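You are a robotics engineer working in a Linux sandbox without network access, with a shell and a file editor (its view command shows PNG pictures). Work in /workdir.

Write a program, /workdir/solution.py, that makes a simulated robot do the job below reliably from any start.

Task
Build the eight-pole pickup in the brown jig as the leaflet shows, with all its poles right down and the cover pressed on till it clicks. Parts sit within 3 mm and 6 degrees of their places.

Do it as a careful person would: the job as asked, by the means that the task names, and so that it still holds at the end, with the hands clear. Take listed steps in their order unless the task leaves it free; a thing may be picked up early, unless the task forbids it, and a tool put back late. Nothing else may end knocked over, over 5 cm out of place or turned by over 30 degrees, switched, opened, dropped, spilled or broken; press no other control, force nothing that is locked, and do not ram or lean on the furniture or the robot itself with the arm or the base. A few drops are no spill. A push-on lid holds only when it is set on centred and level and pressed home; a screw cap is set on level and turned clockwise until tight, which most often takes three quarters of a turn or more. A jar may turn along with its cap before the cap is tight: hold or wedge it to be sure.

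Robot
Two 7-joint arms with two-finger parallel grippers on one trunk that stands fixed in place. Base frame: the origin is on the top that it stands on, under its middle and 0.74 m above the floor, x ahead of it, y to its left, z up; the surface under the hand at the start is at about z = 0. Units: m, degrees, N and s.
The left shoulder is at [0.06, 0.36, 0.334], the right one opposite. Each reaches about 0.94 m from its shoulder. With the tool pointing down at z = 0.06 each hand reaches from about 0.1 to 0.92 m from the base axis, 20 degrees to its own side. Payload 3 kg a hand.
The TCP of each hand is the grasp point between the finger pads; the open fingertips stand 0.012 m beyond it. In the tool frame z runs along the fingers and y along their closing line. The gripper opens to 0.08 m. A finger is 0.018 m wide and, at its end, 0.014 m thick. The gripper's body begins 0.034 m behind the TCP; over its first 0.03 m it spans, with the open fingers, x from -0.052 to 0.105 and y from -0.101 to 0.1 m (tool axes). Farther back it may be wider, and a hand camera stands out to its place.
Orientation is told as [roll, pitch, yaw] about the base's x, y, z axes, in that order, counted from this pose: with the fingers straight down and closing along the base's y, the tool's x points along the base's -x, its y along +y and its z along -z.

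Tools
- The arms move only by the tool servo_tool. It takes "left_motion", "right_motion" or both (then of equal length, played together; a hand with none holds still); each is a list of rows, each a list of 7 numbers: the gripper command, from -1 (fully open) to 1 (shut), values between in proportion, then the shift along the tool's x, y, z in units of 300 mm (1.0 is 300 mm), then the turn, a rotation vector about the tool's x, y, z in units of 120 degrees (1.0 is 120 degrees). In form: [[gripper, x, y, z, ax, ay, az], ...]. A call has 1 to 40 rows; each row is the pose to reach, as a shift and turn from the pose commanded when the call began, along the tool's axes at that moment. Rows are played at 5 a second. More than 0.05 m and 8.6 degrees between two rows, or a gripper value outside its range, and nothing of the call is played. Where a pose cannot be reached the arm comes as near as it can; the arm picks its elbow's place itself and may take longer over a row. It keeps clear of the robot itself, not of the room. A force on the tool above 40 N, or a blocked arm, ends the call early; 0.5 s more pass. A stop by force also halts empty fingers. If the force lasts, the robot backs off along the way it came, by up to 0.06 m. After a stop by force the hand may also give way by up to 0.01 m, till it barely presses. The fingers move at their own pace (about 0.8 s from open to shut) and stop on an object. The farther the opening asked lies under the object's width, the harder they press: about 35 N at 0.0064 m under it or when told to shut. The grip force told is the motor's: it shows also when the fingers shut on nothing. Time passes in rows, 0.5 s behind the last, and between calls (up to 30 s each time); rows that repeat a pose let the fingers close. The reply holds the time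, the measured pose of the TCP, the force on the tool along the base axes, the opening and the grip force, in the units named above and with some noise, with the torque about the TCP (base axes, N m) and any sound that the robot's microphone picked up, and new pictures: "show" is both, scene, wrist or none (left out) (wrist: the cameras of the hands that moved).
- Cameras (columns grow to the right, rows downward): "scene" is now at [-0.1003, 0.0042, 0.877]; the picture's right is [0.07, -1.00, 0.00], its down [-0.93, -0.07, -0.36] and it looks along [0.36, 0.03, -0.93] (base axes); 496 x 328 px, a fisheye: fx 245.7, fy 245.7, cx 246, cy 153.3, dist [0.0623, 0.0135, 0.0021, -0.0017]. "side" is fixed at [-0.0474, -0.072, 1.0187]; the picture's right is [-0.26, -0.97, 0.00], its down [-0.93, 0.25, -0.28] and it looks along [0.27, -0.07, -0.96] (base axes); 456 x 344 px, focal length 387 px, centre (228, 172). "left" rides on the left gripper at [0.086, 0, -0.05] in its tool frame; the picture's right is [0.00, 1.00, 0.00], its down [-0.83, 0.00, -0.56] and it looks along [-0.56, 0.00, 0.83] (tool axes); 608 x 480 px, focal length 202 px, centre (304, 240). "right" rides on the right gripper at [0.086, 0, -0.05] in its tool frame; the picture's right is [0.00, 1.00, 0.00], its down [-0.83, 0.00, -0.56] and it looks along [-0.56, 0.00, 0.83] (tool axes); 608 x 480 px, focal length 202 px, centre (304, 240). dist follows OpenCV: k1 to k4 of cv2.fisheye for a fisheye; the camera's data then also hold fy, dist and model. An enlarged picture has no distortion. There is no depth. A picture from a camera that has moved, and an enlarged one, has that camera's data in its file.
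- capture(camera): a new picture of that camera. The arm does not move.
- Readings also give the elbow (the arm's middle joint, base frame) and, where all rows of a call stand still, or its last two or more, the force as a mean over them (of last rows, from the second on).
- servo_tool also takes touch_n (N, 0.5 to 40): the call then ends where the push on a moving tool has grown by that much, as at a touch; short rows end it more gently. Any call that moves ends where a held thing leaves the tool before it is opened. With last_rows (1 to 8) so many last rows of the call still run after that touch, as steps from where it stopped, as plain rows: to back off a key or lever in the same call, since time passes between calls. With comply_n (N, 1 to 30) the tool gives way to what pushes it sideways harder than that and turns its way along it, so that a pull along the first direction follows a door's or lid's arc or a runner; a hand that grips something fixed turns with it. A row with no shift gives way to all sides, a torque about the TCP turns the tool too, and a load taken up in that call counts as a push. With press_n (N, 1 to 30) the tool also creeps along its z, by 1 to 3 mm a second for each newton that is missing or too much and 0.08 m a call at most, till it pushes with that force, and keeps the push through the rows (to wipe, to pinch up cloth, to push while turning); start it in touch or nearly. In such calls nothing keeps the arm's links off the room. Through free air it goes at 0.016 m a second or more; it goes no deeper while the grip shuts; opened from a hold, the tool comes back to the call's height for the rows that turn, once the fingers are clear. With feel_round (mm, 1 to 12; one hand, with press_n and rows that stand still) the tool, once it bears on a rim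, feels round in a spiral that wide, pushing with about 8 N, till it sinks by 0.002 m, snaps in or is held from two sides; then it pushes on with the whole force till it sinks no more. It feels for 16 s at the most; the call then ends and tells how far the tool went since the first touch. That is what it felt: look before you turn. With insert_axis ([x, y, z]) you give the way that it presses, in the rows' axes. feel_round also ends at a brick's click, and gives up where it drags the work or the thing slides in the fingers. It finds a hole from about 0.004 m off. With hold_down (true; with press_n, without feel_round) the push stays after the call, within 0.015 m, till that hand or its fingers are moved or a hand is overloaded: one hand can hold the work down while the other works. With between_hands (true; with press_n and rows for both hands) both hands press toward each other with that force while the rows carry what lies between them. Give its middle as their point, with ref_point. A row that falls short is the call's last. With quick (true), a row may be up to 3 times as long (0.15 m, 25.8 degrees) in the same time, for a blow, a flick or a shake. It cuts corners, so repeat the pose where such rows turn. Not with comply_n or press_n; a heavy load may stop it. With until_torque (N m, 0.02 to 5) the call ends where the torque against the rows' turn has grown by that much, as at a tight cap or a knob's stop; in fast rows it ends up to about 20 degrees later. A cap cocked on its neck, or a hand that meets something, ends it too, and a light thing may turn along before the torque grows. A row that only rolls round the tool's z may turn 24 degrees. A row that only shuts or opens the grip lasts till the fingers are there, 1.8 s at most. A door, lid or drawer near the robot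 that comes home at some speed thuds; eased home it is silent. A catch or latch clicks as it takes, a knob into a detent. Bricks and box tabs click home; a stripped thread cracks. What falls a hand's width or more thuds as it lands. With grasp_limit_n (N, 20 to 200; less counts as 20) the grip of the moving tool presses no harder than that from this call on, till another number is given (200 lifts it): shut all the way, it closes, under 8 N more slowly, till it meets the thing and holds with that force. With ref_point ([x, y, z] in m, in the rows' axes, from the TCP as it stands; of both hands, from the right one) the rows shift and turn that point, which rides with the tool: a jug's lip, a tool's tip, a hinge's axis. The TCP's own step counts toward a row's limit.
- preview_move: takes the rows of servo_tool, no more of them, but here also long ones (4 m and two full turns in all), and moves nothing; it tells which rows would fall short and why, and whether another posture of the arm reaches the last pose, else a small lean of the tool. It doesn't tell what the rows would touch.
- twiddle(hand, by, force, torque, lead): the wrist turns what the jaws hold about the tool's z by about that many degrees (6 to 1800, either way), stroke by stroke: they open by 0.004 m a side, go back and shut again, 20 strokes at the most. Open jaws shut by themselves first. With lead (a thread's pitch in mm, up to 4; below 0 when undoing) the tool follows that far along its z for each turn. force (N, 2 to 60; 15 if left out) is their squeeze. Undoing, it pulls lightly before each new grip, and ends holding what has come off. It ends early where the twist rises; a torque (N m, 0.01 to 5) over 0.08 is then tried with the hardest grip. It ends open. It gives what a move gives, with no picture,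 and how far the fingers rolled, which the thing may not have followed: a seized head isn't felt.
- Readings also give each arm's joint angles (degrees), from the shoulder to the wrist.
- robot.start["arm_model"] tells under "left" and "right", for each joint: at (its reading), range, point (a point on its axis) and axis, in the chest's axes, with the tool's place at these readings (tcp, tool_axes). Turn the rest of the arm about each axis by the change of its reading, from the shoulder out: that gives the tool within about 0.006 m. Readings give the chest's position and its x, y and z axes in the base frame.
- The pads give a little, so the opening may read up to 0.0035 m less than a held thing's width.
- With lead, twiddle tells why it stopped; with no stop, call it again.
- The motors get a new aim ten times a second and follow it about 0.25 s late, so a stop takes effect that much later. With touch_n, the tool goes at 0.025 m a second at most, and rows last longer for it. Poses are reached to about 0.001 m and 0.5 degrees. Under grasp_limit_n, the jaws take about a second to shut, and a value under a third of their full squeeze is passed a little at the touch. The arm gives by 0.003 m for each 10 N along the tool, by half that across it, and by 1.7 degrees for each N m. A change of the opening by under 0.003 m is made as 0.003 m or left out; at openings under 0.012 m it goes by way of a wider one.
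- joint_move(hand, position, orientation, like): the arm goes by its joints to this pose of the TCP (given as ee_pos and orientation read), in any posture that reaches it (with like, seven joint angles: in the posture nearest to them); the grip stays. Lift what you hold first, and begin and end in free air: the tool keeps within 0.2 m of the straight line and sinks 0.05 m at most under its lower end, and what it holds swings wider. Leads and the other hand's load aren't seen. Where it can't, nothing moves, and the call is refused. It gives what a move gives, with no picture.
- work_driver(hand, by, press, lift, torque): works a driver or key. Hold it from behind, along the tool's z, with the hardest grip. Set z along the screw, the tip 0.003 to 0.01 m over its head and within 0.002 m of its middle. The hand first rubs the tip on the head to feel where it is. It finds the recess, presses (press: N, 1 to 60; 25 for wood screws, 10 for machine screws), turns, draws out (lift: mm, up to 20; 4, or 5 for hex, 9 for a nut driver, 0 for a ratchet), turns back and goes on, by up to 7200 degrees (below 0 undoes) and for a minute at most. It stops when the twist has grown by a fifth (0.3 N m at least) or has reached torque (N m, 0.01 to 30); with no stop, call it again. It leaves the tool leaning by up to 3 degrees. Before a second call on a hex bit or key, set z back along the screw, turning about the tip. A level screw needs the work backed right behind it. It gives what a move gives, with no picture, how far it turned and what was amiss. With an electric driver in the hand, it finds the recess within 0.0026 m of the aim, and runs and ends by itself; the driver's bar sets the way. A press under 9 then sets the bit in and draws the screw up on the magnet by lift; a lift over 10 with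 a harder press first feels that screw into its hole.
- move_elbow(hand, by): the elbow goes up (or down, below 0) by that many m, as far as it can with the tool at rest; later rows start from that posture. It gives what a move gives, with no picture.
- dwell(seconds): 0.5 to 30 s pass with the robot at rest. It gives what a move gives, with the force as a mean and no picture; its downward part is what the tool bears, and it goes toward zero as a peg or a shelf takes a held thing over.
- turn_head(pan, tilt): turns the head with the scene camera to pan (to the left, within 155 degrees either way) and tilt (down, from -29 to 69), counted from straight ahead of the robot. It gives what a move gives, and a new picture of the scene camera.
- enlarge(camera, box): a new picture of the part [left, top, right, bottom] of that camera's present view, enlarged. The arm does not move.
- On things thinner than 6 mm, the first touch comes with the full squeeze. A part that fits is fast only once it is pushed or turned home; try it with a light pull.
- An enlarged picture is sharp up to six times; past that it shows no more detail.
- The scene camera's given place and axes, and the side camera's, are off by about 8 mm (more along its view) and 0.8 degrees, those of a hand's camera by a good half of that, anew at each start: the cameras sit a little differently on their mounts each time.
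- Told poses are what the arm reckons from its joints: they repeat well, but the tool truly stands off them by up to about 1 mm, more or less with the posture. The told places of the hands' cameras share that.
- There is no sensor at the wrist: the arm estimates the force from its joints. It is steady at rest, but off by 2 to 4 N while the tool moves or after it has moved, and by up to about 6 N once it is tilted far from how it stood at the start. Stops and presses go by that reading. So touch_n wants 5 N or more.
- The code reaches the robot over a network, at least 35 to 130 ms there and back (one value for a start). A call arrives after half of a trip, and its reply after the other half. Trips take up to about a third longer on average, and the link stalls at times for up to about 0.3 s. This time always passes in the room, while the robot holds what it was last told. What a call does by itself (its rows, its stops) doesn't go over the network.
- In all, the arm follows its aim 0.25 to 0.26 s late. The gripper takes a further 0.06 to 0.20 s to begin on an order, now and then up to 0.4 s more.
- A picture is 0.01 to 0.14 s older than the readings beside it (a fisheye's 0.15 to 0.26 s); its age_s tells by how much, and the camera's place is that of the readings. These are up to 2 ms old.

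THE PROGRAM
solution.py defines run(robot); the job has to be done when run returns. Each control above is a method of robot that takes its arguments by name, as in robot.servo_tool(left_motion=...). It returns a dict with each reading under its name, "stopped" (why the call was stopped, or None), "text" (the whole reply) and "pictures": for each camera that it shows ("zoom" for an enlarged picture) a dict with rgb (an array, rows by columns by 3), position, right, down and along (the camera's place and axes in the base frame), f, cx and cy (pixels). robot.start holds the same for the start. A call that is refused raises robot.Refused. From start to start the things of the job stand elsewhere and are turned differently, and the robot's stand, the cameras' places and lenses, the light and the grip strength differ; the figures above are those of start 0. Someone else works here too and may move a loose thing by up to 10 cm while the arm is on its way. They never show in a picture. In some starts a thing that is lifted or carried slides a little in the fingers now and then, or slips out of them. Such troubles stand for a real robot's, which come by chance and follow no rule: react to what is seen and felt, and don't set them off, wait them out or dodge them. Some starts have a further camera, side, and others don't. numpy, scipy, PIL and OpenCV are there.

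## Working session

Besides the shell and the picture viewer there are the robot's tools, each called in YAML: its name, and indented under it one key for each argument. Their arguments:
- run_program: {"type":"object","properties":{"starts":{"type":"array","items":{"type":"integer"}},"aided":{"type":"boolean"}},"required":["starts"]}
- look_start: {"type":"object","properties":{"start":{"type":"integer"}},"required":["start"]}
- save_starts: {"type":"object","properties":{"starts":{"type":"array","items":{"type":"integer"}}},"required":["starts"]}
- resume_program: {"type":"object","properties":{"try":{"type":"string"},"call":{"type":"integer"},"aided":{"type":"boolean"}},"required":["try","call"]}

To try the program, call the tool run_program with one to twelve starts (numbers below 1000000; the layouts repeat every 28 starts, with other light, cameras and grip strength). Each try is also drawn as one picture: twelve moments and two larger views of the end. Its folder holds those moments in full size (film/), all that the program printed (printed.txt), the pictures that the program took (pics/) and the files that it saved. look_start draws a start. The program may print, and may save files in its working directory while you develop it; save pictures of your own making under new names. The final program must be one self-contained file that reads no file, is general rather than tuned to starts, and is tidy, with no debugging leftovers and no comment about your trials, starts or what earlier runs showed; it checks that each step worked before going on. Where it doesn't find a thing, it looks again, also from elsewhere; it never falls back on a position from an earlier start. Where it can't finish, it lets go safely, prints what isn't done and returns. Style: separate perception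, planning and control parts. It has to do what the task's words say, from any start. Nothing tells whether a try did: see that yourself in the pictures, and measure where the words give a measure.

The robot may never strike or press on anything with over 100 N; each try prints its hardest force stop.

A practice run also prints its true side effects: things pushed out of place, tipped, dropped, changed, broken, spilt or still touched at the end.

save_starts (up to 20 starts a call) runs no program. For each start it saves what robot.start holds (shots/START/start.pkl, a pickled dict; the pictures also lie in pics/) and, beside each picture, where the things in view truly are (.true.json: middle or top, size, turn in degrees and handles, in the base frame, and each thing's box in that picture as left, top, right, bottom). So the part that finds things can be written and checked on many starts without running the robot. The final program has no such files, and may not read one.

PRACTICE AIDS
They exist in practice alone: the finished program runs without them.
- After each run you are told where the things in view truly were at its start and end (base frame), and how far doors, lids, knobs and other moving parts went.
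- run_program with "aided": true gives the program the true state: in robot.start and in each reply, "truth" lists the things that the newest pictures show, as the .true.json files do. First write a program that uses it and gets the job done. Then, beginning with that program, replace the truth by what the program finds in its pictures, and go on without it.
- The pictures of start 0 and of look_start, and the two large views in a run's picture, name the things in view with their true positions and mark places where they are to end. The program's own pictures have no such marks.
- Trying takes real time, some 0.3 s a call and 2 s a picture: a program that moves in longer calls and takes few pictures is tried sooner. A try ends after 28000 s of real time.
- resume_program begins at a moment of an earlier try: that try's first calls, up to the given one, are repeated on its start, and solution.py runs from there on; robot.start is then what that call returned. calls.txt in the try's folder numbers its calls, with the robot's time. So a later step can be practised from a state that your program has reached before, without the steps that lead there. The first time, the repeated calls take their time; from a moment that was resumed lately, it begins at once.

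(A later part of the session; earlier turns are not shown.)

```bash
cd /workdir; cat src/60_planning.py
```

```text
COLUMNS = (((60, 360, 0), (60, 360, 333), 0), ((60, -360, 0), (60, -360, 333), 0), ((0, 0, 0), (-130, 0, 850), 25))
HAND_POINTS = np.vstack([*(solid.corners for solid in BODY_SOLIDS[:3]), [(0, 0, -130), (0, 0, -207), (0, 0, -250)]])
HAND_BERTH = np.r_[np.full(len(HAND_POINTS) - 3, 98.0), 120, 120, 120]
FOREARM_BERTH = 183.0


class Reach:
    """Which postures of one arm keep clear of the robot itself and of the leaflets."""

    def __init__(self, linkage, bench):
        self.linkage, self.bench = linkage, bench
        self.refused, self._known = [], {}

    def clearance(self, joints):
        """Millimetres to spare in each of these postures, and the height of its elbow."""
        places, tools = self.linkage.skeleton(joints)
        hand = HAND_POINTS @ tools[:, :3, :3].transpose(0, 2, 1) + tools[:, None, :3, 3]
        elbow, wrist = places[:, 3], places[:, 5]
        forearm = wrist[:, None] + np.array([0, 0.15, 0.3, 0.6, 1.0])[:, None] * (elbow - wrist)[:, None]
        spare = [forearm[..., 2] - 125, elbow[:, 2:] - 200]
        for foot, top, slimmer in COLUMNS:
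            axis = np.array(foot, float), np.array(top, float)
            spare.append(distance_to_segment(hand, *axis) - HAND_BERTH + slimmer)
            spare.append(distance_to_segment(forearm, *axis) - FOREARM_BERTH + 2 * slimmer)
        spare += [leaflet.hull.distance(forearm) - 100 for leaflet in self.bench.leaflets]
        return np.hstack(spare).min(axis=1), elbow[:, 2]

    def options(self, tool):
        """The clear postures that reach this pose, and how awkward each is."""
        joints = self.linkage.postures(tool)
        joints = joints[(self.linkage.slack(joints) > 4) & (joints[:, 3] > 37)]
        if not len(joints):
            return joints, np.zeros(0)
        spare, elbow = self.clearance(joints)
        shortages = np.stack([20 - self.linkage.slack(joints), 55 - joints[:, 3], 20 - spare, (420 - elbow) / 8])
        strain = ((shortages.clip(0) / 12) ** 2).sum(axis=0) + ((joints[:, [2, 4]] / 70) ** 2).sum(axis=1)
        return joints[spare > 0], strain[spare > 0]

    def near(self, tool, joints):
        """The clear posture for this pose that is the best to go to from the given one, or None."""
        options, strain = self.options(tool)
        return options[np.argmin(np.linalg.norm(options - joints, axis=1) / 15 + strain)] if len(options) else None

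    def best(self, tool):
        """The least strain and its posture for working at this pose and just above it."""
        if any(np.all(np.array(gap_between(tool, other)) < (25, 12)) for other in self.refused):
            return np.inf, None
        key = tuple(station_of(tool).round())
        if key not in self._known:
            self._known[key] = np.inf, None
            low, low_strain = self.options(tool)
            high, high_strain = self.options(raised(tool, 40)) if len(low) else (low, low_strain)
            if len(high):
                change = np.linalg.norm(low[:, None] - high, axis=2)
                strain = np.maximum(low_strain[:, None], high_strain) + ((change - 15).clip(0) / 10) ** 2
                if strain.min() < 12:
                    self._known[key] = strain.min(), low[strain.min(axis=1).argmin()]
        return self._known[key]


# ----------------------------------------------------------------------------- room for the hand

FOOT_OUTLINE = [(x, side * y) for side in (-1, 1) for x, y in ((73, 12), (62, 38), (10, 90), (-15, 98), (-150, 98))]
ARM_FEET = [Solid.prism(FOOT_OUTLINE, 0, 140).placed(motion(60, y)) for y in (-360, 360)]
CRUISING_HEIGHT = 34.0
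FINGER_MARGIN, BODY_MARGIN = 1.0, 3.0


class Room:
    """The solids that a hand has to keep clear of."""

    def __init__(self, bench, without=()):
        self.solids = [*ARM_FEET, *bench.guitar, *bench.jig.solids,
                       *(LEAFLET.hull.placed(leaflet.pose @ motion(-5)) for leaflet in bench.leaflets),
                       *(thing.hull for thing in bench.fixtures + bench.loose if thing not in without)]
        for thing in bench.built:
            self.solids += thing.solids if thing.shape is BASEPLATE else [thing.hull]
        self.lows = np.array([solid.low for solid in self.solids])
        self.highs = np.array([solid.high for solid in self.solids])
        self._admitted = {}

    def gap(self, solid, enough):
        """The distance to the nearest solid, if it is less than enough."""
        near = np.flatnonzero((np.maximum(self.lows - solid.high, solid.low - self.highs) < enough).all(axis=1))
        return min([enough, *(solid.separation(self.solids[k]) for k in near)])

    def spare(self, tool, opening, load=(), rise=0.0, enough=0.0):
        """Millimetres to spare beyond the margins, for a hand that may rise straight up from here."""
        fingers = finger_solids(round(opening, 1))
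        for solid, margin in [*((solid, FINGER_MARGIN) for solid in [*fingers, *load]),
                              *((solid, BODY_MARGIN) for solid in BODY_SOLIDS)]:
            solid = solid.placed(tool).swept(rise * UP) if rise else solid.placed(tool)
            enough = min(self.gap(solid, enough + margin), solid.low[2]) - margin
            if enough < 0:
                break
        return enough

    def admits(self, tool, opening, rise=25.0):
        key = (tool.tobytes(), opening, rise)
        if key not in self._admitted:
            self._admitted[key] = self.spare(tool, opening, rise=rise) >= 0
        return self._admitted[key]


def lowest_point(tool, load=()):
    return min(solid.placed(tool).low[2] for solid in [*finger_solids(20.0), *BODY_SOLIDS[:3], *load])


def hovering(tool, load=(), floor=CRUISING_HEIGHT):
    """The pose above this one at which the hand and its load pass over the loose parts."""
    return raised(tool, max(0.0, floor - lowest_point(tool, load)))


# ----------------------------------------------------------------------------- routes

def between(start, end, stride=20.0, turn=10.0):
    """Poses from one station to another, the last included."""
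    count = int(max(np.linalg.norm(end[:3] - start[:3]) / stride, np.abs(end[3:] - start[3:]).max() / turn)) + 1
    return [tool_pose(*(start + (end - start) * (k + 1) / count)) for k in range(count)]


def is_free(room, poses, opening, load):
    """Whether the hand keeps its distance along the way, or at least as much as it has at the ends."""
    ends = (poses[0], poses[-1])
    wanted = min(room.spare(pose, opening, load, enough=6.0) for pose in ends) - 0.5
    floor = min(CRUISING_HEIGHT, *(lowest_point(pose, load) for pose in ends)) - 3
    return all(lowest_point(pose, load) > floor and room.spare(pose, opening, load, enough=6.0) >= wanted
               for pose in poses[1:-1])


def servo_routes(room, start, goal, turn, opening, load):
    """Paths of the tool that are free, the plainest first; turn is a hint of the change of yaw."""
    first, last = station_of(start), station_of(goal)
    last[3] = first[3] + turn + wrapped(last[3] - first[3] - turn)
    middle = (first + last) / 2
    for extra, via in itertools.product((0, 18, 45, 120), (None, (320, middle[1]), (370, middle[1]), (250, -150))):
        height = min(first[2], last[2]) + extra
        stations = [np.r_[end[:2], max(end[2], height), end[3:]] for end in (first, last)]
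        if via is not None:
            stations[1:1] = [np.r_[via, end[2:]] for end in stations]
        stations = [first, *stations, last]
        path = [pose for leg in zip(stations, stations[1:]) if np.abs(leg[1] - leg[0]).max() > 0.5
                for pose in between(*leg)][:-1] + [goal]
        if is_free(room, [start, *path], opening, load):
            yield path


def joint_routes(room, reach, start, goal, opening, load):
    """Series of postures from one to another that are free, the shortest first."""
    def tool_at(joints):
        return reach.linkage.skeleton(joints)[1]

    def above(joints):
        tool = tool_at(joints)[0]
        outward = unit((tool[:3, 3] - reach.linkage.shoulder) * (1, 1, 0))
        lifted = (reach.near(shifted(tool, shift), joints) for shift in (90 * UP, 90 * UP + 70 * outward, 260 * UP))
        return [None, *(posture for posture in lifted if posture is not None)]

    hubs = [None]
    for place in ((300, 0.6 * reach.linkage.shoulder[1], 400), (330, 1.3 * reach.linkage.shoulder[1], 400)):
        hub = reach.best(tool_pose(*place))[1]
        if hub is not None:
            hubs.append(np.r_[hub[:6], (start[6] + goal[6]) / 2])
    routes = [np.array([posture for posture in (start, *stops, goal) if posture is not None])
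              for stops in itertools.product(above(start), hubs, above(goal))]
    for route in sorted(routes, key=lambda route: np.linalg.norm(np.diff(route, axis=0), axis=1).sum()):
        legs = [np.linspace(a, b, int(np.abs(b - a).max() / 5) + 2) for a, b in zip(route, route[1:])]
        spare = reach.clearance(np.vstack(legs))[0]
        if spare.min() > min(spare[0], 0) - 8 and is_free(room, tool_at(np.vstack(legs)), opening, load):
            yield [posture for leg in legs for posture in leg[:0:-12][::-1]]


# ----------------------------------------------------------------------------- moves

@dataclass(frozen=True)
class Handling:
    """How a kind of part is taken, dragged and set in."""
    tips: tuple      # heights of the fingertips over its foot
    offsets: tuple   # places of the grip along it
    back: tuple      # height of the face that the fingertips drag it by, and their opening
    mouth: float     # height over its seat at which it begins to enter
    entry: float     # how far it has to have entered before it is let go
    play: float      # how far it can lie off the middle of its seat


HANDLING = {
    BASEPLATE: Handling((1.5, 3.8), (0, 6, -6, 15, -15, 25, -25, 34, -34), (2.2, 2.0), 2.85, 2.5, 1.2),
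    MAGNET: Handling((2.8,), (0, 8, -8, 16, -16, 23, -23), (6.0, 22.0), 4.7, 1.0, 1.2),
    COIL: Handling((7.0,), (0, 10, -10, 20, -20, 28, -28), (12.0, 36.0), 10.0, 3.5, 0.7),
    POLE: Handling((15.0,), (0,), None, 17.8, 6.0, 0.5),
    COVER: Handling((4.0, 9.0), (0, 10, -10, 20, -20, 32, -32), (16.0, 40.0), 19.5, 19.0, 1.0),
}


@dataclass(eq=False)
class Seat:
    """The place of a part, counted from the thing that it goes on or into."""
    shape: Shape
    mate: Thing
    offset: np.ndarray

    @property
    def pose(self):
        return self.mate.pose @ self.offset


@dataclass
class Stance:
    """A pose of the tool that is free and in reach."""
    tool: np.ndarray
    opening: float
    cost: float
    posture: np.ndarray


@dataclass
class Move:
    """A part is carried, or dragged, from where the hand meets it to where the hand leaves it."""
    hand: str
    thing: Thing
    start: Stance
    end: Stance
    cost: float
    seat: Seat = None
    drags: bool = False


def open_seats(bench, shape):
    """The seats for this kind of part that are still empty."""
    def built(kind):
        return [thing for thing in bench.built if thing.shape is kind]

    if shape is BASEPLATE:
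        seats = [Seat(shape, bench.jig, motion(z=JIG_TOP))]
    elif shape is POLE:
        seats = [Seat(shape, coil, motion(x, 0, -5.8)) for coil in built(COIL) for x in HOLE_PLACES]
    else:
        offsets = {MAGNET: [(0, 0, 2.2)], COIL: [(0, y, 8.0) for y in ROW_PLACES], COVER: [(0, 0, 7.0)]}[shape]
        seats = [Seat(shape, built(BASEPLATE)[0], motion(*offset)) for offset in offsets]
    return [seat for seat in seats if all(gap_between(seat.pose, thing.pose)[0] > 6 for thing in built(shape))]


def is_lying(thing):
    return tilt_of(thing.pose) > 60


def tip_to_tool(pitch):
    """Where the TCP is from the fingers' lowest corner, along and above the bench."""
    sine, cosine = np.sin(np.radians(abs(pitch))), np.cos(np.radians(pitch))
    return np.sign(pitch) * (FINGERTIP * sine - 9 * cosine), FINGERTIP * cosine + 9 * sine


def holds_on(thing):
    """Poses of the tool in the frame of a part, each with a cost."""
    if thing.shape is POLE and is_lying(thing):
        return [((pitch - 47) ** 2 / 900, inverse(LYING_POLE) @ tool_pose(
            8 + tip_to_tool(abs(pitch))[0], 0, 0.8 + tip_to_tool(pitch)[1], 180 * (pitch < 0), pitch))
            for pitch in (47, 43, 50, -26)]
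    handling = HANDLING[thing.shape]
    return [(((pitch - 4) / 18) ** 2 + (offset / 18) ** 2 + 0.3 * rank,
             tool_pose(offset, 0, tip + tip_to_tool(pitch)[1], 0, pitch))
            for pitch in (0, 10, -10, 20, -20, 30, 40) for offset in handling.offsets
            for rank, tip in enumerate(handling.tips)]


def likenesses(shape, pose):
    """The poses in which a part is the same as in this one."""
    if shape is POLE and tilt_of(pose) > 60:
        middle, heading = transform(pose, (0, 0, 12)), np.degrees(np.arctan2(pose[1, 2], pose[0, 2]))
        return [motion(*(middle - 4.75 * UP), rz=heading + turn) @ LYING_POLE for turn in (0, 180)]
    return [pose @ motion(rz=turn) for turn in range(0, 360, 15 if shape is POLE else 180)]


def stood_up(tool, foot):
    """The tool turned back about a pole's foot as far as the pole still rights itself, to keep the hand off the bench."""
    pitch = station_of(tool)[4]
    back = np.clip(pitch, -31, 45) - pitch
    pivot = frame(tool[:3, :3], foot[:3, 3])
    return raised(pivot @ motion(ry=np.clip(back, -13, 13)) @ inverse(pivot) @ tool, abs(back) / 12)


class Planner:
    """Chooses the next move towards getting a part into its seat."""

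    def __init__(self, bench, arms):
        self.bench, self.arms = bench, arms
        self.reach = {hand: Reach(arm.linkage, bench) for hand, arm in arms.items()}
        self.hand, self.tried = "left", []

    def stance(self, hand, tool, room, openings):
        """The stance with the first of these openings that there is room for, or None."""
        for rank, opening in enumerate(openings):
            if room.admits(tool, opening):
                strain, posture = self.reach[hand].best(tool)
                return None if posture is None else Stance(tool, opening, strain + rank, posture)
        return None

    def pick(self, hand, thing, tool, room):
        return self.stance(hand, tool, room, thing.shape.size[1] + np.array([11.0, 7.0, 4.5]))

    def releases(self, hand, shape, hold, goal, room, seated):
        """The stances that let a part go at the goal, or as high over a seat as it may be."""
        handling = HANDLING[shape]
        for pose in likenesses(shape, goal):
            tool = raised(pose @ hold, handling.mouth - handling.entry) if seated else stood_up(pose @ hold, pose)
            stance = self.stance(hand, tool, room, shape.size[1] + np.array([7.0, 4.5]))
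            if stance:
                stance.tool = pose @ hold if seated else tool
                yield stance

    def ways_to_take(self, thing, room, limit):
        """Effort, hand, hold and stances of each way that costs less than the limit; the plainest first."""
        choices = [(cost + 2.5 * (hand != self.hand), hand, hold) for cost, hold in holds_on(thing) for hand in HANDS]
        for effort, hand, hold in sorted(choices, key=lambda choice: choice[0]):
            if effort >= limit():
                return
            stances = [self.pick(hand, thing, pose @ hold, room) for pose in likenesses(thing.shape, thing.pose)]
            stances = [stance for stance in stances if stance and effort + stance.cost < limit()]
            if stances:
                yield effort, hand, hold, stances

    def transfer(self, thing, goal, room, limit, seat=None):
        """The best way to carry a part to the goal at less than this cost, or None."""
        best = None
        for effort, hand, hold, starts in self.ways_to_take(thing, room, lambda: best.cost if best else limit):
            for end, start in itertools.product(self.releases(hand, thing.shape, hold, goal, room, bool(seat)), starts):
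                way = np.linalg.norm(start.posture - end.posture) + np.linalg.norm(start.posture - self.arms[hand].joints) / 2
                cost = effort + start.cost + end.cost + way / 300 + self.reluctance(start.tool)
                if cost < (best.cost if best else limit):
                    best = Move(hand, thing, start, end, cost, seat)
        return best

    def reluctance(self, tool):
        """A cost on what has been tried before."""
        return 1.5 * sum(np.all(np.array(gap_between(tool, other)) < (5, 8)) for other in self.tried)

    def is_handy(self, shape, pose, room):
        """Whether a part that lies so can be taken plainly, with room to spare."""
        tip, opening = HANDLING[shape].tips[0], shape.size[1] + 13
        tools = (pose @ motion(rz=turn) @ tool_pose(offset, 0, tip + tip_to_tool(pitch)[1], 0, pitch)
                 for pitch in (0, 20) for offset in (0, 16, -16) for turn in (0, 180))
        return any(room.admits(tool, opening) and min(self.reach[hand].best(tool)[0] for hand in HANDS) < 5
                   for tool in tools)

    def free_spots(self, thing, origin, room, shun=None):
        """Poses on the open bench for this part, the roomy ones near the origin first."""
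        (_, low), (_, high) = self.bench.area(200)
        spots = [motion(x, y, rz=yaw) for x in range(120, 420, 20) for y in np.arange(low, high, 20)
                 for yaw in ((0,) if thing.shape is POLE else (0, 45, 90, 135))]
        spine = np.linspace(-0.5, 0.5, 5)[:, None] * (thing.shape.size[0] - thing.shape.size[1], 0, 0) + 3 * UP
        points = np.array([transform(spot, spine) for spot in spots])
        space = np.min([solid.distance(points).min(axis=1) for solid in room.solids], axis=0) - thing.shape.size[1] / 2
        places = points[:, 2]
        costs = np.linalg.norm(places - origin, axis=1) / 8 - np.minimum(space, 35)
        if shun is not None:
            costs += (120 - np.linalg.norm(places - shun.place, axis=1)).clip(0)
        return [spots[k] for k in np.argsort(costs) if space[k] > 15]

    def relay(self, thing, seat):
        """A move to a spot from which the part can go into its seat."""
        room, moves = Room(self.bench, [thing]), []
        if not any(self.ways_to_take(thing, room, lambda: 18)):
            return None
        for spot in self.free_spots(thing, (thing.place + seat.pose[:3, 3]) / 2, room)[:120:2]:
            onward = self.transfer(Thing(thing.shape, spot), seat.pose, room, 8, seat)
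            move = onward and self.transfer(thing, spot, room, min([30, *(move.cost for move in moves)]) - onward.cost)
            if move:
                move.cost += onward.cost
                moves.append(move)
            if len(moves) > 2:
                break
        return moves[-1] if moves else None

    def set_aside(self, thing, shun):
        room = Room(self.bench, [thing])
        moves = (self.transfer(thing, spot, room, 12) for spot in self.free_spots(thing, thing.place, room, shun)[:20])
        return next(filter(None, moves), None)

    def drag(self, thing, room):
        """A move that draws a part along the bench by its back, to where it can be taken."""
        if not HANDLING[thing.shape].back:
            return None
        (height, opening), starts = HANDLING[thing.shape].back, []
        for hand, yaw, pitch, aside in itertools.product(HANDS, (90, -90), (0, -12, 15, 30), (0, 4, -4)):
            along, above = tip_to_tool(pitch)
            hold = motion(rz=yaw) @ tool_pose(along + aside, 0, height + above, 0, pitch)
            start = self.stance(hand, thing.pose @ hold, room, [opening])
            if start:
                effort = 2.5 * (hand != self.hand) + (pitch / 15) ** 2 + abs(aside) / 3 + self.reluctance(start.tool)
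                starts.append((effort + start.cost, hand, hold, start))
        for poses in self.slides(thing, room) if starts else ():
            for cost, hand, hold, start in sorted(starts, key=lambda start: start[0])[:8]:
                end = self.stance(hand, poses[-1] @ hold, room, [opening])
                if end and all(room.admits(pose @ hold, opening, 0) for pose in poses[:-1]):
                    return Move(hand, thing, start, end, cost + end.cost, drags=True)
        return None

    def slides(self, thing, room):
        """Free ways along the bench after most of which the part is handy; the shortest first."""
        steps = [(far * np.cos(way), far * np.sin(way), turn) for far in (14, 24, 36, 50, 66, 84)
                 for way in np.radians(range(0, 360, 30)) for turn in (0, 25, -25, 50, -50, 75, -75)]
        snug = room.gap(thing.hull, 3.0) - 0.5
        for x, y, turn in sorted(steps, key=lambda step: np.hypot(*step[:2]) + 0.5 * abs(step[2])):
            poses = [shifted(thing.pose @ motion(rz=share * turn), (share * x, share * y, 0))
                     for share in (0.12, 0.25, 0.4, 0.55, 0.75, 1.0)]
            if (all(room.gap(thing.shape.hull.placed(pose), 3.0) >= snug for pose in poses[::-1])
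                    and all(self.is_handy(thing.shape, pose, room) for pose in poses[-2:])):
                yield poses

    def unblock(self, thing):
        """A move of a loose neighbour that keeps this part from being taken or dragged."""
        others = [other for other in self.bench.loose if other is not thing]
        others = sorted(others, key=lambda other: other.hull.separation(thing.hull))[:4]
        for group in [*([other] for other in others), others[:2], others]:
            room = Room(self.bench, [thing, *group])
            if any(self.ways_to_take(thing, room, lambda: 12)) or self.drag(thing, room):
                for other in group:
                    move = self.set_aside(other, thing) or self.drag(other, Room(self.bench, [other]))
                    if move:
                        return move
        return None

    def direct(self, things, seats, limit):
        best = None
        for seat in seats:
            for thing in things:
                room = Room(self.bench, [thing])
                best = self.transfer(thing, seat.pose, room, best.cost - 0.7 if best else limit, seat) or best
            if best:
                break
        return best

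    def next_move(self, shape):
        """Straight into a seat if that can be done; else by way of the bench, or after making room."""
        here = self.arms[self.hand].pose[:3, 3]
        things = sorted((thing for thing in self.bench.loose if thing.shape is shape),
                        key=lambda thing: np.linalg.norm(thing.place - here))
        seats = open_seats(self.bench, shape)
        move = self.direct(things, seats[:1], 3) or self.direct(things, seats[:2], 9)
        for thing in things:
            move = move or self.relay(thing, seats[0]) or self.drag(thing, Room(self.bench, [thing]))
        move = move or self.direct(things, seats, 25)
        for thing in things:
            move = move or self.unblock(thing)
        return move
```

```bash
cd /workdir; cat src/40_survey.py src/70_control.py
```

```text
# ----------------------------------------------------------------------------- finding things on the bench

WORK_AREA = ((50, -700), (510, 50))
GUITAR_HEIGHT, GUITAR_FITTINGS = 45.0, 72.0


@dataclass(eq=False)
class Thing:
    shape: Shape
    pose: np.ndarray
    support: float = 1.0

    @property
    def place(self):
        return transform(self.pose, (0, 0, self.shape.size[2] / 2))

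    @property
    def hull(self):
        return self.shape.hull.placed(self.pose)

    @property
    def solids(self):
        return self.shape.solids_at(self.pose)


def joined(tiles):
    """Rows of adjoining pictures as one, with their exposures evened out."""
    def matched(tile, edge, neighbour):
        return tile * np.median((neighbour + 1) / (edge + 1), axis=0)

    rows = []
    for row in tiles:
        strip = row[0].astype(np.float32)
        for tile in row[1:]:
            strip = np.hstack([strip, matched(tile, tile[:, :2].mean(axis=1), strip[:, -2:].mean(axis=1))])
        rows.append(matched(strip, strip[:2].mean(axis=0), rows[-1][-2:].mean(axis=0)) if rows else strip)
    return np.vstack(rows).clip(0, 255).astype(np.uint8)


class TopView:
    """A stretch of the bench as the given views show it from above, at any height."""

    def __init__(self, views, low, high, step=1.0):
        self.views, self.low, self.step = views, np.array(low, float), step
        self.cells = tuple(np.ceil((np.array(high) - low) / step).astype(int))
        self._fields = {}

    def points(self, z, stride=1):
        xs, ys = (self.low[k] + self.step * np.arange(0, self.cells[k], stride) for k in (0, 1))
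        return np.stack(np.broadcast_arrays(xs[:, None], ys[None, :], float(z)), axis=-1)

    def picture(self, view, z, fineness=1):
        """The view's colours on this plane."""
        step = self.step / fineness
        corner = self.low - (self.step - step) / 2
        plane = np.array([[0, step, corner[0]], [step, 0, corner[1]], [0, 0, z]]) - np.outer(view.eye, (0, 0, 1))
        lens = np.array([[view.focal, 0, view.centre[0]], [0, view.focal, view.centre[1]], [0, 0, 1]])
        return cv2.warpPerspective(view.rgb, lens @ view.pose[:3, :3].T @ plane,
                                   (self.cells[1] * fineness, self.cells[0] * fineness),
                                   flags=cv2.INTER_LINEAR | cv2.WARP_INVERSE_MAP, borderMode=cv2.BORDER_REPLICATE)

    def shown(self, view, z):
        points = self.points(z, 4)
        seen = view.sees(points.reshape(-1, 3)).reshape(points.shape[:2])
        return np.kron(ndimage.minimum_filter(seen, 2), np.ones((4, 4), bool))[:self.cells[0], :self.cells[1]]

    def field(self, z):
        """Edge directions on this plane, as complex doubled angles, averaged over the views."""
        if z not in self._fields:
            total, count = np.zeros((*self.cells, 2), np.float32), np.zeros(self.cells, np.float32)
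            for view in self.views:
                shown = self.shown(view, z)
                field = cv2.resize(edge_field(self.picture(view, z, 2)), self.cells[::-1], interpolation=cv2.INTER_AREA)
                total += field * shown[..., None]
                count += shown
            self._fields[z] = (total[..., 0] - 1j * total[..., 1]) / -np.maximum(count, min(2, len(self.views)))
        return self._fields[z]

    def covered(self, solids, margin=0.0):
        """Which cells lie under these solids."""
        mask = np.zeros(self.cells, np.uint8)
        for solid in solids:
            cells = ((solid.corners[:, 1::-1] - self.low[::-1]) / self.step).round().astype(np.int32)
            cv2.fillConvexPoly(mask, cv2.convexHull(cells), 1)
        return cv2.distanceTransform(1 - mask, cv2.DIST_L2, 3) <= margin / self.step

    def likely_poses(self, shape, rest, count, taken=()):
        """Where the edges that the shape shows from above, resting so, match best."""
        eye = np.array([1.0, 1.0, 5000.0])
        local, tangents = shape.edges_seen_from(transform(inverse(rest), eye))
        points, tangents = transform(rest, local), tangents @ rest[:3, :3].T
        seen = (np.abs(tangents[:, 2]) < 0.5) & (points[:, 2] > 0.3 * points[:, 2].max())
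        for solid in shape.solids_at(rest):
            seen &= ~solid.hides(points, eye, -0.15)
        levels = 2 * np.round(points[:, 2] / 2)
        levels = [(z, seen & (levels == z)) for z in np.unique(levels) if (seen & (levels == z)).sum() > seen.sum() / 5]
        places, doubled = points[:, 0] + 1j * points[:, 1], -(tangents[:, 0] + 1j * tangents[:, 1]) ** 2
        radius = np.abs(places).max()
        size = [fft.next_fast_len(int(n + radius / self.step) + 2) for n in self.cells]
        spectra = [fft.fft2(ndimage.gaussian_filter(self.field(z), 0.8), size) for z, _ in levels]
        best, best_yaw = np.full(self.cells, -np.inf), np.zeros(self.cells)
        for yaw in np.linspace(0, np.pi, int(np.pi * radius / 2 / self.step) if radius > 6 else 1, endpoint=False):
            product = 0
            for spectrum, (_, chosen) in zip(spectra, levels):
                cells, stencil = places[chosen] * np.exp(1j * yaw) / self.step, np.zeros(size, np.complex64)
                np.add.at(stencil, (cells.real.round().astype(int), cells.imag.round().astype(int)),
                          doubled[chosen] * np.exp(2j * yaw))
                product = product + spectrum * fft.fft2(stencil).conj()
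            score = fft.ifft2(product).real[:self.cells[0], :self.cells[1]]
            best_yaw[score > best] = np.degrees(yaw)
            best = np.maximum(best, score)
        best[self.covered(taken, 3.0)] = -np.inf
        peaks = np.argwhere((best == ndimage.maximum_filter(best, int(9 / self.step))) & (best > 0))
        peaks = sorted(map(tuple, peaks), key=lambda peak: -best[peak])[:count]
        return [motion(*(self.low + self.step * np.array(peak)), rz=best_yaw[peak]) @ rest for peak in peaks]


def on_table(pose, shift, turn, height=0.5):
    """Span or leeway, in a resting thing's own axes, for a shift and a turn on the table."""
    upright = np.abs(pose[2, :3])
    return np.r_[shift + (height - shift) * upright, 0.02 + turn * upright]


def find(top, shape, things, obstacles=(), most=1, rest=np.eye(4), least=0.4):
    """Up to so many things of this shape, apart from those that are known."""
    taken, found = [*(thing.hull for thing in things), *obstacles], []
    screens = [thing.hull for thing in things]
    turn = 0.0 if shape is POLE and tilt_of(rest) < 1 else 3.0
    for guess in top.likely_poses(shape, rest, 3 + 4 * most if shape.size[1] < 15 else 2 + most, taken):
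        near = [solid for solid in screens if solid.distance(guess[:3, 3]) < 50 + shape.size[0] / 2]
        span = on_table(guess, 1.5 * top.step, turn / 2, 0)
        fit = locate(shape, guess, top.views, span, on_table(guess, 2, turn), near)
        found.append(Thing(shape, fit.pose, fit.support * min(1.0, fit.count / len(shape.points))))
    chosen = []
    for thing in sorted(found, key=lambda thing: -thing.support):
        apart = all(thing.hull.separation(other.hull) > -3 for other in [*things, *chosen])
        if apart and thing.support >= least and len(chosen) < most:
            chosen.append(thing)
    return chosen


def paleness(view):
    """From 0 where the picture has the colour of the bench to 1 where it has that of paper."""
    colours = np.log(cv2.GaussianBlur(view.rgb, (0, 0), 0.8).astype(np.float32) + 8)
    warmth = colours[..., 0] - colours[..., 2]
    bench = view.project(np.array(list(itertools.product(range(150, 400, 10), range(-420, -200, 10), [0.0]))))
    return ((np.median(sample(warmth, bench[None])) - warmth) / 0.25).clip(0, 1)


def find_leaflets(views):
    """The standing cards beyond the work: pale faces with straight edges."""
    margin = np.array([(-93, y, 9.0) for y in range(-200, 201, 20)])
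    beside = np.array([(-96.5 + 0.364 * z, y, z) for y in (-222, 222) for z in range(10, 80, 10)])
    papers = [paleness(view) for view in views]

    def merit(places, yaw):
        total = 0
        for view, paper in zip(views, papers):
            def pixels_of(points):
                return view.project(places[:, None] + transform(motion(rz=yaw), points))

            pixels = pixels_of(LEAFLET.points[::2])
            du, dv = unit(pixels_of(LEAFLET.points[::2] + LEAFLET.tangents[::2]) - pixels).transpose(2, 0, 1)
            values = sample(view.field(1.5), pixels) * view.holds(pixels)[..., None]
            total -= (values[..., 0] * (du * du - dv * dv) + values[..., 1] * 2 * du * dv).sum(axis=1)
            for points, sign in ((margin, 1), (beside, -1)):
                pixels = pixels_of(points)
                total += sign * ((sample(paper, pixels) - 0.5) * view.holds(pixels)).sum(axis=1)
        return total

    xs, ys, yaws = np.arange(440, 700, 6.0), np.arange(-1000, 300, 8.0), np.arange(-12, 13, 2.0)
    places = np.array(list(itertools.product(xs, ys, [0.0])))
    scores = np.array([merit(places, yaw) for yaw in yaws])
    best = scores.max(axis=0).reshape(len(xs), len(ys))
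    peaks = np.flatnonzero(best == ndimage.maximum_filter(best, 5))
    fits = []
    for peak in sorted(peaks, key=lambda peak: -best.flat[peak])[:20]:
        guess = motion(*places[peak], rz=yaws[scores[:, peak].argmax()])
        fits.append(locate(LEAFLET, guess, views, (6, 30, 0, 0, 0, 1.5), (6, 20, 0.5, 0.02, 0.02, 2)))
    leaflets = []
    for fit in sorted(fits, key=lambda fit: -fit.support * merit(fit.pose[None, :3, 3], yaw_of(fit.pose))[0]):
        leaflet = Thing(LEAFLET, fit.pose, fit.support)
        if fit.support > 0.38 and all(leaflet.hull.separation(other.hull) > -5 for other in leaflets):
            leaflets.append(leaflet)
    return leaflets


def find_guitar(views):
    """Solids round the teal guitar body and round the fittings that stand on it."""
    top = TopView(views, (40, -400), (560, 400), 2.0)
    votes, seen = np.zeros(top.cells), np.zeros(top.cells)
    for view in views:
        colours = np.log(top.picture(view, GUITAR_HEIGHT).astype(np.float32) + 8)
        redness, shown = colours[..., 0] - colours[..., 1], top.shown(view, GUITAR_HEIGHT)
        votes += shown & (redness < np.percentile(redness[shown], 70) - 0.45)
        seen += shown
    labels, count = ndimage.label(ndimage.binary_opening(votes >= np.maximum(0.5 * seen, 1), iterations=2))
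    if not count:
        return []
    body = labels == 1 + np.argmax(np.bincount(labels.ravel())[1:])
    places = top.points(0)[ndimage.binary_dilation(body, iterations=5)][:, :2].astype(np.float32)
    regions = [(np.abs(places[:, 0] - x) <= 18, GUITAR_HEIGHT) for x in range(40, 580, 32)]
    regions.append((places[:, 1] > places[:, 1].min() + 140, GUITAR_FITTINGS))
    outlines = [(cv2.approxPolyDP(cv2.convexHull(places[region]), 1.5, True)[:, 0], height)
                for region, height in regions if region.sum() > 20]
    return [Solid.prism(outline, 0, height) for outline, height in outlines if len(outline) > 2]


class Bench:
    """Where the things on the bench were last seen."""

    def __init__(self):
        self.jig, self.built, self.loose = None, [], []
        self.fixtures, self.leaflets, self.guitar = [], [], []

    @property
    def things(self):
        return [self.jig, *self.built, *self.loose, *self.fixtures]

    def area(self, reach):
        """The corners of the bench to so far on either side of the jig."""
        return (50, self.jig.pose[1, 3] - reach), (510, self.jig.pose[1, 3] + reach)

    def missing(self, shape):
        return dict(PARTS)[shape] - sum(thing.shape is shape for thing in self.built + self.loose)

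    def read_survey(self, close_views, wide_views):
        """Finds everything anew; False if the jig does not show."""
        jigs = find(TopView(close_views, *WORK_AREA, 2.0), JIG, [], least=0.28)
        if not jigs:
            return False
        self.jig, self.loose, self.fixtures = jigs[0], [], []
        self.align(close_views)
        top = TopView(close_views, *self.area(450), 2.0)
        for shape in (RACK, *BOXES):
            self.fixtures += find(top, shape, self.things, least=0.33)
        self.leaflets, self.guitar = find_leaflets(wide_views), find_guitar(wide_views)
        self.find_missing(close_views, *self.area(225))
        return True

    def align(self, views):
        """Shifts each view so that all agree on the jig."""
        for view in views:
            fit = locate(JIG, self.jig.pose, [view], (2, 2, 0, 0, 0, 0), (2, 2, 0.01, 0.01, 0.01, 0.01),
                         [thing.hull for thing in self.built])
            if fit.support > 0.3:
                view.pose = shifted(view.pose, self.jig.pose[:3, 3] - fit.pose[:3, 3])

    def find_missing(self, views, low, high):
        coarse, fine = TopView(views, low, high, 2.0), TopView(views, low, high, 1.0)
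        obstacles = [*(leaflet.hull for leaflet in self.leaflets), *self.guitar]
        for shape, least in ((COVER, 0.4), (BASEPLATE, 0.4), (COIL, 0.4), (MAGNET, 0.45), (POLE, 0.3)):
            for rest in RESTS.get(shape, [np.eye(4)]):
                if self.missing(shape):
                    top = fine if shape.size[1] < 15 else coarse
                    self.loose += find(top, shape, self.things, obstacles, self.missing(shape), rest, least)


# =============================================================================
# Control
# =============================================================================

class Arm:
    """One arm with its gripper and its camera."""

    def __init__(self, robot, hand):
        self.robot, self.hand = robot, hand
        self.linkage = Linkage(robot.start, hand)
        self.reply = robot.start
        self.aim, self.landings = self.pose, 10
        self.asked_opening = WIDE_OPEN
        self.mount = CAMERA_MOUNT

    # ------------------------------------------------------------------------- readings

    def reading(self, name):
        return np.array(self.reply[f"{self.hand}_{name}"], float)

    @property
    def pose(self):
        rotation = Rotation.from_euler("xyz", self.reading("orientation"), degrees=True).as_matrix()
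        return frame(rotation @ POINTING_DOWN, 1000 * self.reading("ee_pos"))

    @property
    def opening(self):
        return 1000 * float(self.reading("grip_width"))

    @property
    def joints(self):
        return self.reading("joint angles")

    @property
    def force(self):
        return self.reading("contact_force")

    # ------------------------------------------------------------------------- moving

    def rows(self, poses):
        grip = float(np.clip(1 - 2 * self.asked_opening / WIDE_OPEN, -1, 1))
        return [[grip, *map(float, motion_of(inverse(self.aim) @ pose) / np.repeat((300, 120), 3))] for pose in poses]

    def steps(self, path, stride, turn=7.5):
        poses = []
        for start, end in zip([self.aim, *path], path):
            distance, angle = gap_between(start, end)
            count = int(max(distance / stride, angle / turn)) + 1
            poses += [blend(start, end, (k + 1) / count) for k in range(count)]
        return poses

    def shortfall(self, path):
        """What the robot says stands in the way of this path, or None."""
        reply = self.robot.preview_move(**{f"{self.hand}_motion": self.rows(self.steps(path, 150, 40))})
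        return reply.get(f"{self.hand} hand would fall short")

    def follow(self, path, stride=40.0, opening=None, rest=1, **options):
        """Plays the path and tells whether the tool got to its end."""
        if opening is not None:
            self.asked_opening = opening
        poses = self.steps(path, stride)
        poses += poses[-1:] * rest
        for first in range(0, len(poses), 40):
            batch = poses[first:first + 40]
            distance, angle = gap_between(self.aim, batch[-1])
            self.reply = self.robot.servo_tool(**{f"{self.hand}_motion": self.rows(batch)}, **options)
            self.aim = batch[-1]
            pressed = "press_n" in options
            missed = np.any(np.array(gap_between(self.aim, self.pose)) > (6, 4)) and not pressed
            if self.reply["stopped"] or missed or pressed:
                self.aim, self.landings = self.pose, 0
            elif distance + angle > 2 and self.force[2] < 5:
                self.landings += 1
                self.aim = blend(self.aim, self.pose, max(1 / self.landings, 0.1))
            if self.reply["stopped"] or missed:
                return False
        return True

    def set_opening(self, opening, **options):
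        return self.follow([self.aim], opening=opening, **options)

    def jump(self, goal, like):
        """Goes to the goal by the joints, in the posture nearest to the given one."""
        orientation = Rotation.from_matrix(goal[:3, :3] @ POINTING_DOWN).as_euler("xyz", degrees=True)
        try:
            self.reply = self.robot.joint_move(hand=self.hand, position=(goal[:3, 3] / 1000).tolist(),
                                               orientation=orientation.tolist(), like=list(map(float, like)))
        except self.robot.Refused:
            return False
        arrived = not self.reply["stopped"] and gap_between(goal, self.pose)[0] < 3
        self.aim, self.landings = (goal, 10) if arrived else (self.pose, 0)
        return arrived

    # ------------------------------------------------------------------------- looking

    def camera(self):
        """The view that the camera has now, without a picture."""
        picture = {"rgb": np.zeros((480, 608, 3), np.uint8), "f": 202.0, "cx": 304.0, "cy": 240.0}
        return self.view_of(picture)

    def view_of(self, picture):
        screens = [solid.placed(self.pose) for solid in hand_solids(self.opening)[:5]]
        return View(picture, self.pose @ self.mount, screens, round(self.opening, 1))

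    def enlarged(self, middle, zoom):
        half = np.array([304.0, 240.0]) / zoom
        middle = np.clip(middle, half, (608, 480) - half)
        box = np.r_[middle - half, middle + half].clip(0, (608, 480, 608, 480))
        return self.view_of(self.robot.enlarge(camera=self.hand, box=box.tolist())["pictures"]["zoom"])

    def overview(self):
        return self.view_of(self.robot.capture(camera=self.hand)["pictures"][self.hand])

    def mosaic(self, points):
        """Enlarged pictures that cover these points, joined into one view."""
        pixels, tile = self.camera().project(np.asarray(points, float)), np.array([152, 120])
        low, high = pixels.min(axis=0).clip(0), pixels.max(axis=0).clip(None, (608, 480))
        counts = np.ceil((high - low) / tile - 0.1).astype(int).clip(1, (3, 2))
        corner = np.clip((low + high - counts * tile) // 2, 0, (608, 480) - counts * tile)
        tiles = [[self.enlarged(corner + tile * (column + 0.5, row + 0.5), 4.0) for column in range(counts[0])]
                 for row in range(counts[1])]
        view = tiles[0][0]
        view.rgb = joined([[tile.rgb for tile in row] for row in tiles])
        return view

    def look_at(self, points):
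        """The closest view that holds all these points."""
        pixels = (self.camera().project(np.asarray(points, float)) + 0.5).clip(0, (608, 480))
        low, high = pixels.min(axis=0), pixels.max(axis=0)
        zoom = np.clip(np.min((608, 480) / np.maximum(high - low, 1.0)), 1.0, 6.0)
        return self.enlarged((low + high) / 2, zoom)

    def calibrate(self):
        """Finds how the camera sits on the hand, from the fingers at two openings."""
        self.mount, views = CAMERA_MOUNT, []
        for opening in (24.0, WIDE_OPEN):
            self.set_opening(opening, rest=4)
            bounds = Solid.box((-18, 18), (-opening / 2 - 32, opening / 2 + 32), (-34, 18)).corners
            view = self.look_at(transform(self.pose, bounds))
            view.pose, view.screens = CAMERA_MOUNT, []
            views.append(view)
        fit = Fit(np.eye(4))
        for span in (16, 4, 2):
            fit = locate(Fingers(), fit.pose, views, (span, span, span, 0, 0, 0), (5, 5, 5, 0.6, 0.6, 0.6))
        self.mount = inverse(fit.pose) @ CAMERA_MOUNT
        return fit.support > 0.65
```

```bash
cd /workdir; cat x1.py x2.py xutil.py t_pl.py
```

```text
def see(a,shape,T,span,leeway=None,tag='',screens=()):
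    v=keep(a.look_at(bounds(shape,T,6)),a,tag or shape.name,guess=T)
    f=locate(shape,T,[v],span,leeway,screens); print('  see',tag or shape.name,desc(f.pose),f'sup {f.support:.2f} n {f.count}'); return f.pose
def go(a,path,tag,**kw):
    ok=a.follow(path,**kw); rep(a,tag); return ok
def up(T,z): return shifted(T,(0,0,z))
def travel(a,T,z=90):
    p=[up(a.aim,max(0,z-a.aim[2,3])),up(T,max(0,z-T[2,3])),T]
    s=a.shortfall(p)
    if s: print('SHORT',s)
    go(a,p,'travel')
def pick(a,shape,T,yaw,z,w,dx=0,pitch=0):
    def grasp(T):
        y=yaw if shape is POLE else yaw+(yaw_of(T)-yaw+90)%180-90
        return motion(T[0,3],T[1,3],rz=y)@tool_pose(dx,0,z,0,pitch)
    a.asked_opening=w+10
    travel(a,up(grasp(T),35)); sp=(3,3,0,0,0,0 if shape is POLE else 3)
    T=see(a,shape,T,sp,(3,3,.4,.05,.05,3 if shape is not POLE else .01)); G=grasp(T)
    go(a,[G],'down',touch_n=8,stride=8); a.set_opening(0,rest=5); rep(a,'shut')
    held=inverse(a.pose)@T; go(a,[up(a.aim,30)],'lift')
    H=see(a,shape,a.pose@held,(2,.5,2,0,3,0),(2,.5,.5,.3,3,.3),'held '+shape.name); print('  held change',motion_of(inverse(a.pose)@H@inverse(held)))
    return inverse(a.pose)@H
def place(a,shape,held,target,hover,depth,opening,release=True):
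    G=target@inverse(held); travel(a,up(G,hover+15))
    H=see(a,shape,a.pose@held,(2,.5,2,0,3,0),(2,.5,.5,.3,3,.3),'hover '+shape.name); print('  held change',motion_of(inverse(a.pose)@H@inverse(held)))
    held=inverse(a.pose)@H; G=target@inverse(held)
    for k in range(5):
        a.follow([up(G,hover+4),up(G,hover)],stride=6); e=(a.pose[:3,3]-G[:3,3])[:2]; print('     hover off',e)
        if np.linalg.norm(e)<.4: break
        G2=shifted(G,(*-e*.5,0))
    ok=go(a,[up(G,depth)],f'descend',touch_n=6,stride=3)
    print('     part off',(a.pose@held)[:3,3]-target[:3,3])
    if not release: return
    a.set_opening(opening,rest=4); rep(a,'open'); go(a,[up(a.aim,30)],'up')
    return see(a,shape,target,(1.5,1.5,3,0,0,0),(2,2,3,1,1,2),'placed '+shape.name)
def tap(a,T,z,yaw,w=0,n=8):
    a.set_opening(w,rest=3); G=tool_pose(T[0,3],T[1,3],z+12,yaw); go(a,[up(G,25),up(G,12)],'over')
    go(a,[up(G,-4)],'tap',touch_n=n,stride=2); print('     tap off',a.pose[2,3]-G[2,3]); go(a,[up(G,30)],'up')
def run(robot):
  try:
    L,R=Arm(robot,'left'),Arm(robot,'right')
    print(R.jump(tool_pose(200,-760,420,0),[-70,0,0,100,0,80,-70])); rep(R,'park')
    a=L; go(a,[tool_pose(330,-195,320)],'mid'); print(a.calibrate(),motion_of(a.mount@inverse(CAMERA_MOUNT)))
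    travel(a,tool_pose(326,-195,90,-90)); J=see(a,JIG,motion(326,-195,0,rz=-90),(4,4,0,0,0,3),(4,4,1,.05,.05,3))
    # drag test
    a.asked_opening=36; travel(a,tool_pose(225.4,-43.2,32,1.7+90-180)); 
    go(a,[up(a.aim,-12)],'touch',touch_n=5,stride=3)
    p=a.aim; go(a,[motion(p[0,3]-15,p[1,3],p[2,3],rz=-30)@frame(p[:3,:3],(0,0,0))],'drag',press_n=8,stride=3)
    go(a,[up(a.aim,40)],'up'); 
    C=see(a,COIL,motion(215,-43,0,rz=-18),(12,8,0,0,0,14),(12,8,.4,.05,.05,14))
    held=pick(a,BASEPLATE,motion(246.8,-259.7,0,rz=130.3-180),-49.7,13,46.6,-6)
    B=place(a,BASEPLATE,held,J@motion(z=14),5,-2,56); B=flattened(B,J[2,3]+14)
    held=pick(a,MAGNET,motion(143.8,-117,0,rz=57.7-180),57.7-180,14.5,11.8)
    place(a,MAGNET,held,B@motion(z=2.2),7,0,18)
    tap(a,B,J[2,3]+22.2,-90)
    held=pick(a,COIL,C,yaw_of(C),18,22.5)
    C1=place(a,COIL,held,B@motion(y=11.8,z=8),12,0,29)
    held=pick(a,COIL,motion(111,-219,0,rz=-109),-109,19,22.5)
    C2=place(a,COIL,held,B@motion(y=-11.8,z=8),12,0,29)
    P=[(236.5,-105.6,-90),(167,-177,-90),(389,-189,0),(435,-35,0),(454,-104,0),(346,-313,-60),(281,-369,-90),(341,-415,-60)]
    for k,(x,y,yaw) in enumerate(P):
        T=flattened((C1,C2)[k//4],J[2,3]+16.2)@motion(x=HOLE_PLACES[k%4])
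        held=pick(a,POLE,motion(x,y,0,rz=-90),yaw,26,9.5)
        held=inverse(motion(rz=-90)@tool_pose(0,0,0))@flattened(motion(rz=-90)@tool_pose(0,0,0)@held)@motion(rz=-90-yaw_of(motion(rz=-90)@tool_pose(0,0,0)@held))
        place(a,POLE,held,T,20,11,17)
        if k in (0,5): tap(a,T,T[2,3]+24,-90)
    held=pick(a,COVER,motion(340,-66,0,rz=-5.8),-5.8,16,51.3)
    place(a,COVER,held,B@motion(z=6),22,-2,0,False)
    for n in (10,20,30): go(a,[a.aim],f'press {n}',press_n=n,rest=8); print(a.reply['text'])
    a.set_opening(62,rest=4); go(a,[up(a.aim,50)],'up'); see(a,COVER,B@motion(z=6),(2,2,4,0,0,0),(2,2,4,2,2,2),'placed cover')
  finally: dump()
import time
def comfy(a,T):
    Q=a.linkage.postures(T); P,_=a.linkage.skeleton(Q)
    return Q[np.argmax(P[:,3,2]+3*np.minimum(a.linkage.slack(Q),30)-0.5*np.abs(Q[:,2]))]
def hop(a,T):
    ok=a.jump(T,comfy(a,T))
    if not ok: print(a.hand,ok,a.pose[:3,3],a.joints,a.reply['clock'])
PARK=dict(left=tool_pose(450,450,420),right=tool_pose(300,-820,420,-45))
def probe(a,rng,PV):
    for k in range(60):
        if a.hand=='left': x,y=rng.uniform(60,460),rng.uniform(-520,-150)
        else:
            r,b=rng.uniform(125,330),rng.uniform(-90,90); x,y=60+r*np.cos(np.radians(b)),-360+r*np.sin(np.radians(b))
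        z=rng.uniform(14,45); yaw=rng.uniform(-180,180); p=rng.choice([-20,-10,0,0,10,20,30,40])
        T=tool_pose(x,y,z,yaw,p)
        if not len(a.linkage.postures(T)): continue
        rows=a.rows(a.steps([shifted(T,(0,0,60)),T],150,40))
        r=a.robot.preview_move(**{f"{a.hand}_motion":rows})
        PV.append(dict(hand=a.hand,q=a.joints,T=T,par=(x,y,z,yaw,p),n=len(rows),r={k:v for k,v in r.items() if k!='truth' and k!='pictures'}))
def run(robot):
  t0=time.time(); TR=[]; PV=[]; rng=np.random.default_rng(int(abs(robot.start['right_ee_pos'][0]*1e4+robot.start['left_ee_pos'][1]*1e6)))
  cap,enl=robot.capture,robot.enlarge
  def capture(**k):
      r=cap(**k); TR.append(r.get('truth')); return r
  robot.capture=capture
  try:
    A={h:Arm(robot,h) for h in HANDS}; TR.append(robot.start.get('truth'))
    for a in A.values(): a.follow([shifted(a.aim,(0,0,max(0,360-a.aim[2,3])))],rest=0)
    hop(A['right'],PARK['right'])
    for h,st in (('left',((250,-40,12),(370,-220,26))),('right',((380,-560,26),(300,-380,18)))):
        a=A[h]
        for k,(x,y,p) in enumerate(st):
            hop(a,tool_pose(x,y,330,0,p))
            if k==0:
                en=a.enlarged
                def e2(m,z): return keep(en(m,z),a,'finger')
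                a.enlarged=e2; print('cal',a.calibrate(),motion_of(a.mount@inverse(CAMERA_MOUNT))); del a.enlarged
            keep(a.overview(),a,'wide'); keep(a.mosaic([(50,-660,0),(50,40,0),(500,40,0),(500,-660,0)]),a,'mosaic',even=True)
        a.follow([tool_pose(*((300,-200,150,-60) if h=='left' else (370,-360,150,0)))]); probe(a,rng,PV)
        a.follow([shifted(a.aim,(0,0,200))])
        if h=='left': hop(a,PARK[h])
    print('real',time.time()-t0)
  finally: LOG.append(dict(tag='truth',truth=TR,PV=PV,start={k:v for k,v in robot.start.items() if k!='pictures'})); dump()

import pickle
np.set_printoptions(suppress=True,precision=2,linewidth=200)
LOG=[]
STD=('stopped','text','clock','pictures','chest position','chest axes','head pan, tilt','truth')
def extra(r): return {k:v for k,v in r.items() if k not in STD and not k.startswith(('left_','right_')) and 'joints allow' not in k and 'stop' not in k}
def rep(a,tag):
    e=inverse(a.aim)@a.pose
    print(f"{tag} t={a.reply['clock']:.0f} p={a.pose[:3,3]} err={a.pose[:3,3]-a.aim[:3,3]} {motion_of(e)[3:]} F={a.force} w={a.opening:.1f} ff={a.reading('finger_force')} {(a.reply['stopped'] or '')[:90]} {extra(a.reply) or ''}")
def keep(v,a,tag,**kw):
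    LOG.append(dict(tag=tag,hand=a.hand,rgb=v.rgb,f=v.focal,cx=v.centre[0]+.5,cy=v.centre[1]+.5,pose=v.pose,tool=a.pose,opening=a.opening,**kw)); return v
def dump(): pickle.dump(LOG,open('log.pkl','wb'))
def desc(T): return f"({T[0,3]:.2f},{T[1,3]:.2f},{T[2,3]:.2f}) yaw {yaw_of(T):.2f} tilt {motion_of(inverse(flattened(T))@T)[3:5]}"
def bounds(shape,T,m): return transform(T,Solid.box((-shape.size[0]/2-m,shape.size[0]/2+m),(-shape.size[1]/2-m,shape.size[1]/2+m),(0,shape.size[2])).corners)
import pickle,sys,time,lay,os
from lib import *
np.set_printoptions(suppress=True,precision=0,linewidth=200)
SH={s.name:s for s,_ in PARTS}; KEY=dict(brass=BASEPLATE,flat=MAGNET,wound=COIL,steel=POLE,cream=COVER)
def bench(k):
    sh={2:2,14:2,3:3,21:3}.get(k,1); own=os.path.exists(f'runs/011_start{k}/bench.pkl')
    d=pickle.load(open(f'runs/011_start{k if own else sh}/bench.pkl','rb')); b=Bench()
    b.jig=Thing(JIG,d['jig']); b.loose=[Thing(SH[n],p) for n,p in d['loose']]
    b.fixtures=[Thing([s for s in (RACK,*BOXES) if (s.size==z).all()][0],p) for z,p in d['fixtures']]
    b.leaflets=[Thing(LEAFLET,p) for p in d['leaflets']]; b.guitar=[Solid(c) for c in d['guitar']]
    if not own:
        T=lay.things(k); b.loose=[Thing(KEY[t['name'].split()[0]],motion(t['centre'][0]*1e3,t['centre'][1]*1e3,0,rz=t['yaw'])) for t in T if t['name'].split()[0] in KEY]
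        for t in T:
            if t['name']=='pickup leaflet':
                p=motion(t['centre'][0]*1e3,t['centre'][1]*1e3,0,rz=t['yaw']+90); min(b.leaflets,key=lambda l:gap_between(l.pose,p)[0]).pose=p
    return b
class FakeArm:
    def __init__(s,st,h): s.linkage=Linkage(st,h); s.pose=tool_pose(300,-100 if h=='left' else -500,330); s.joints=s.linkage.postures(s.pose)[0]
def show(m): return f"{m.hand[0].upper()}{'~' if m.drags else '' if m.seat else '>'}{m.thing.shape.name[:2]}{m.cost:.0f}"+(f"p{station_of(m.start.tool)[4]:.0f}" if abs(station_of(m.start.tool)[4])>11 else '')
def sim(k,verbose=False):
    st=pickle.load(open(f'shots/{k}/start.pkl','rb')); b=bench(k); A={h:FakeArm(st,h) for h in HANDS}; P=Planner(b,A); out=[]; t0=time.time()
    for h,a in A.items(): a.joints=P.reach[h].best(a.pose)[1]
    for shape,n in PARTS:
        for it in range(n+6):
            if not any(t.shape is shape for t in b.loose): break
            t1=time.time(); m=P.next_move(shape)
            if m is None: out.append('FAIL '+shape.name+str([t.place[:2] for t in b.loose if t.shape is shape])); return print(k,*out,flush=True)
            out.append(show(m)+(f'({time.time()-t1:.0f}s)' if time.time()-t1>4 else ''))
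            if verbose: print(out[-1],station_of(m.start.tool),m.start.opening,m.start.posture,station_of(m.end.tool),m.end.posture)
            m.thing.pose=m.end.tool@inverse(m.start.tool)@m.thing.pose; P.hand=m.hand; A[m.hand].pose=m.end.tool; A[m.hand].joints=m.end.posture
            if m.seat: b.loose.remove(m.thing); b.built.append(m.thing)
    print(k,*out,f'{time.time()-t0:.0f}s',flush=True)
if __name__=='__main__':
    for k in sys.argv[1:]: sim(int(k),len(sys.argv)==2)
```

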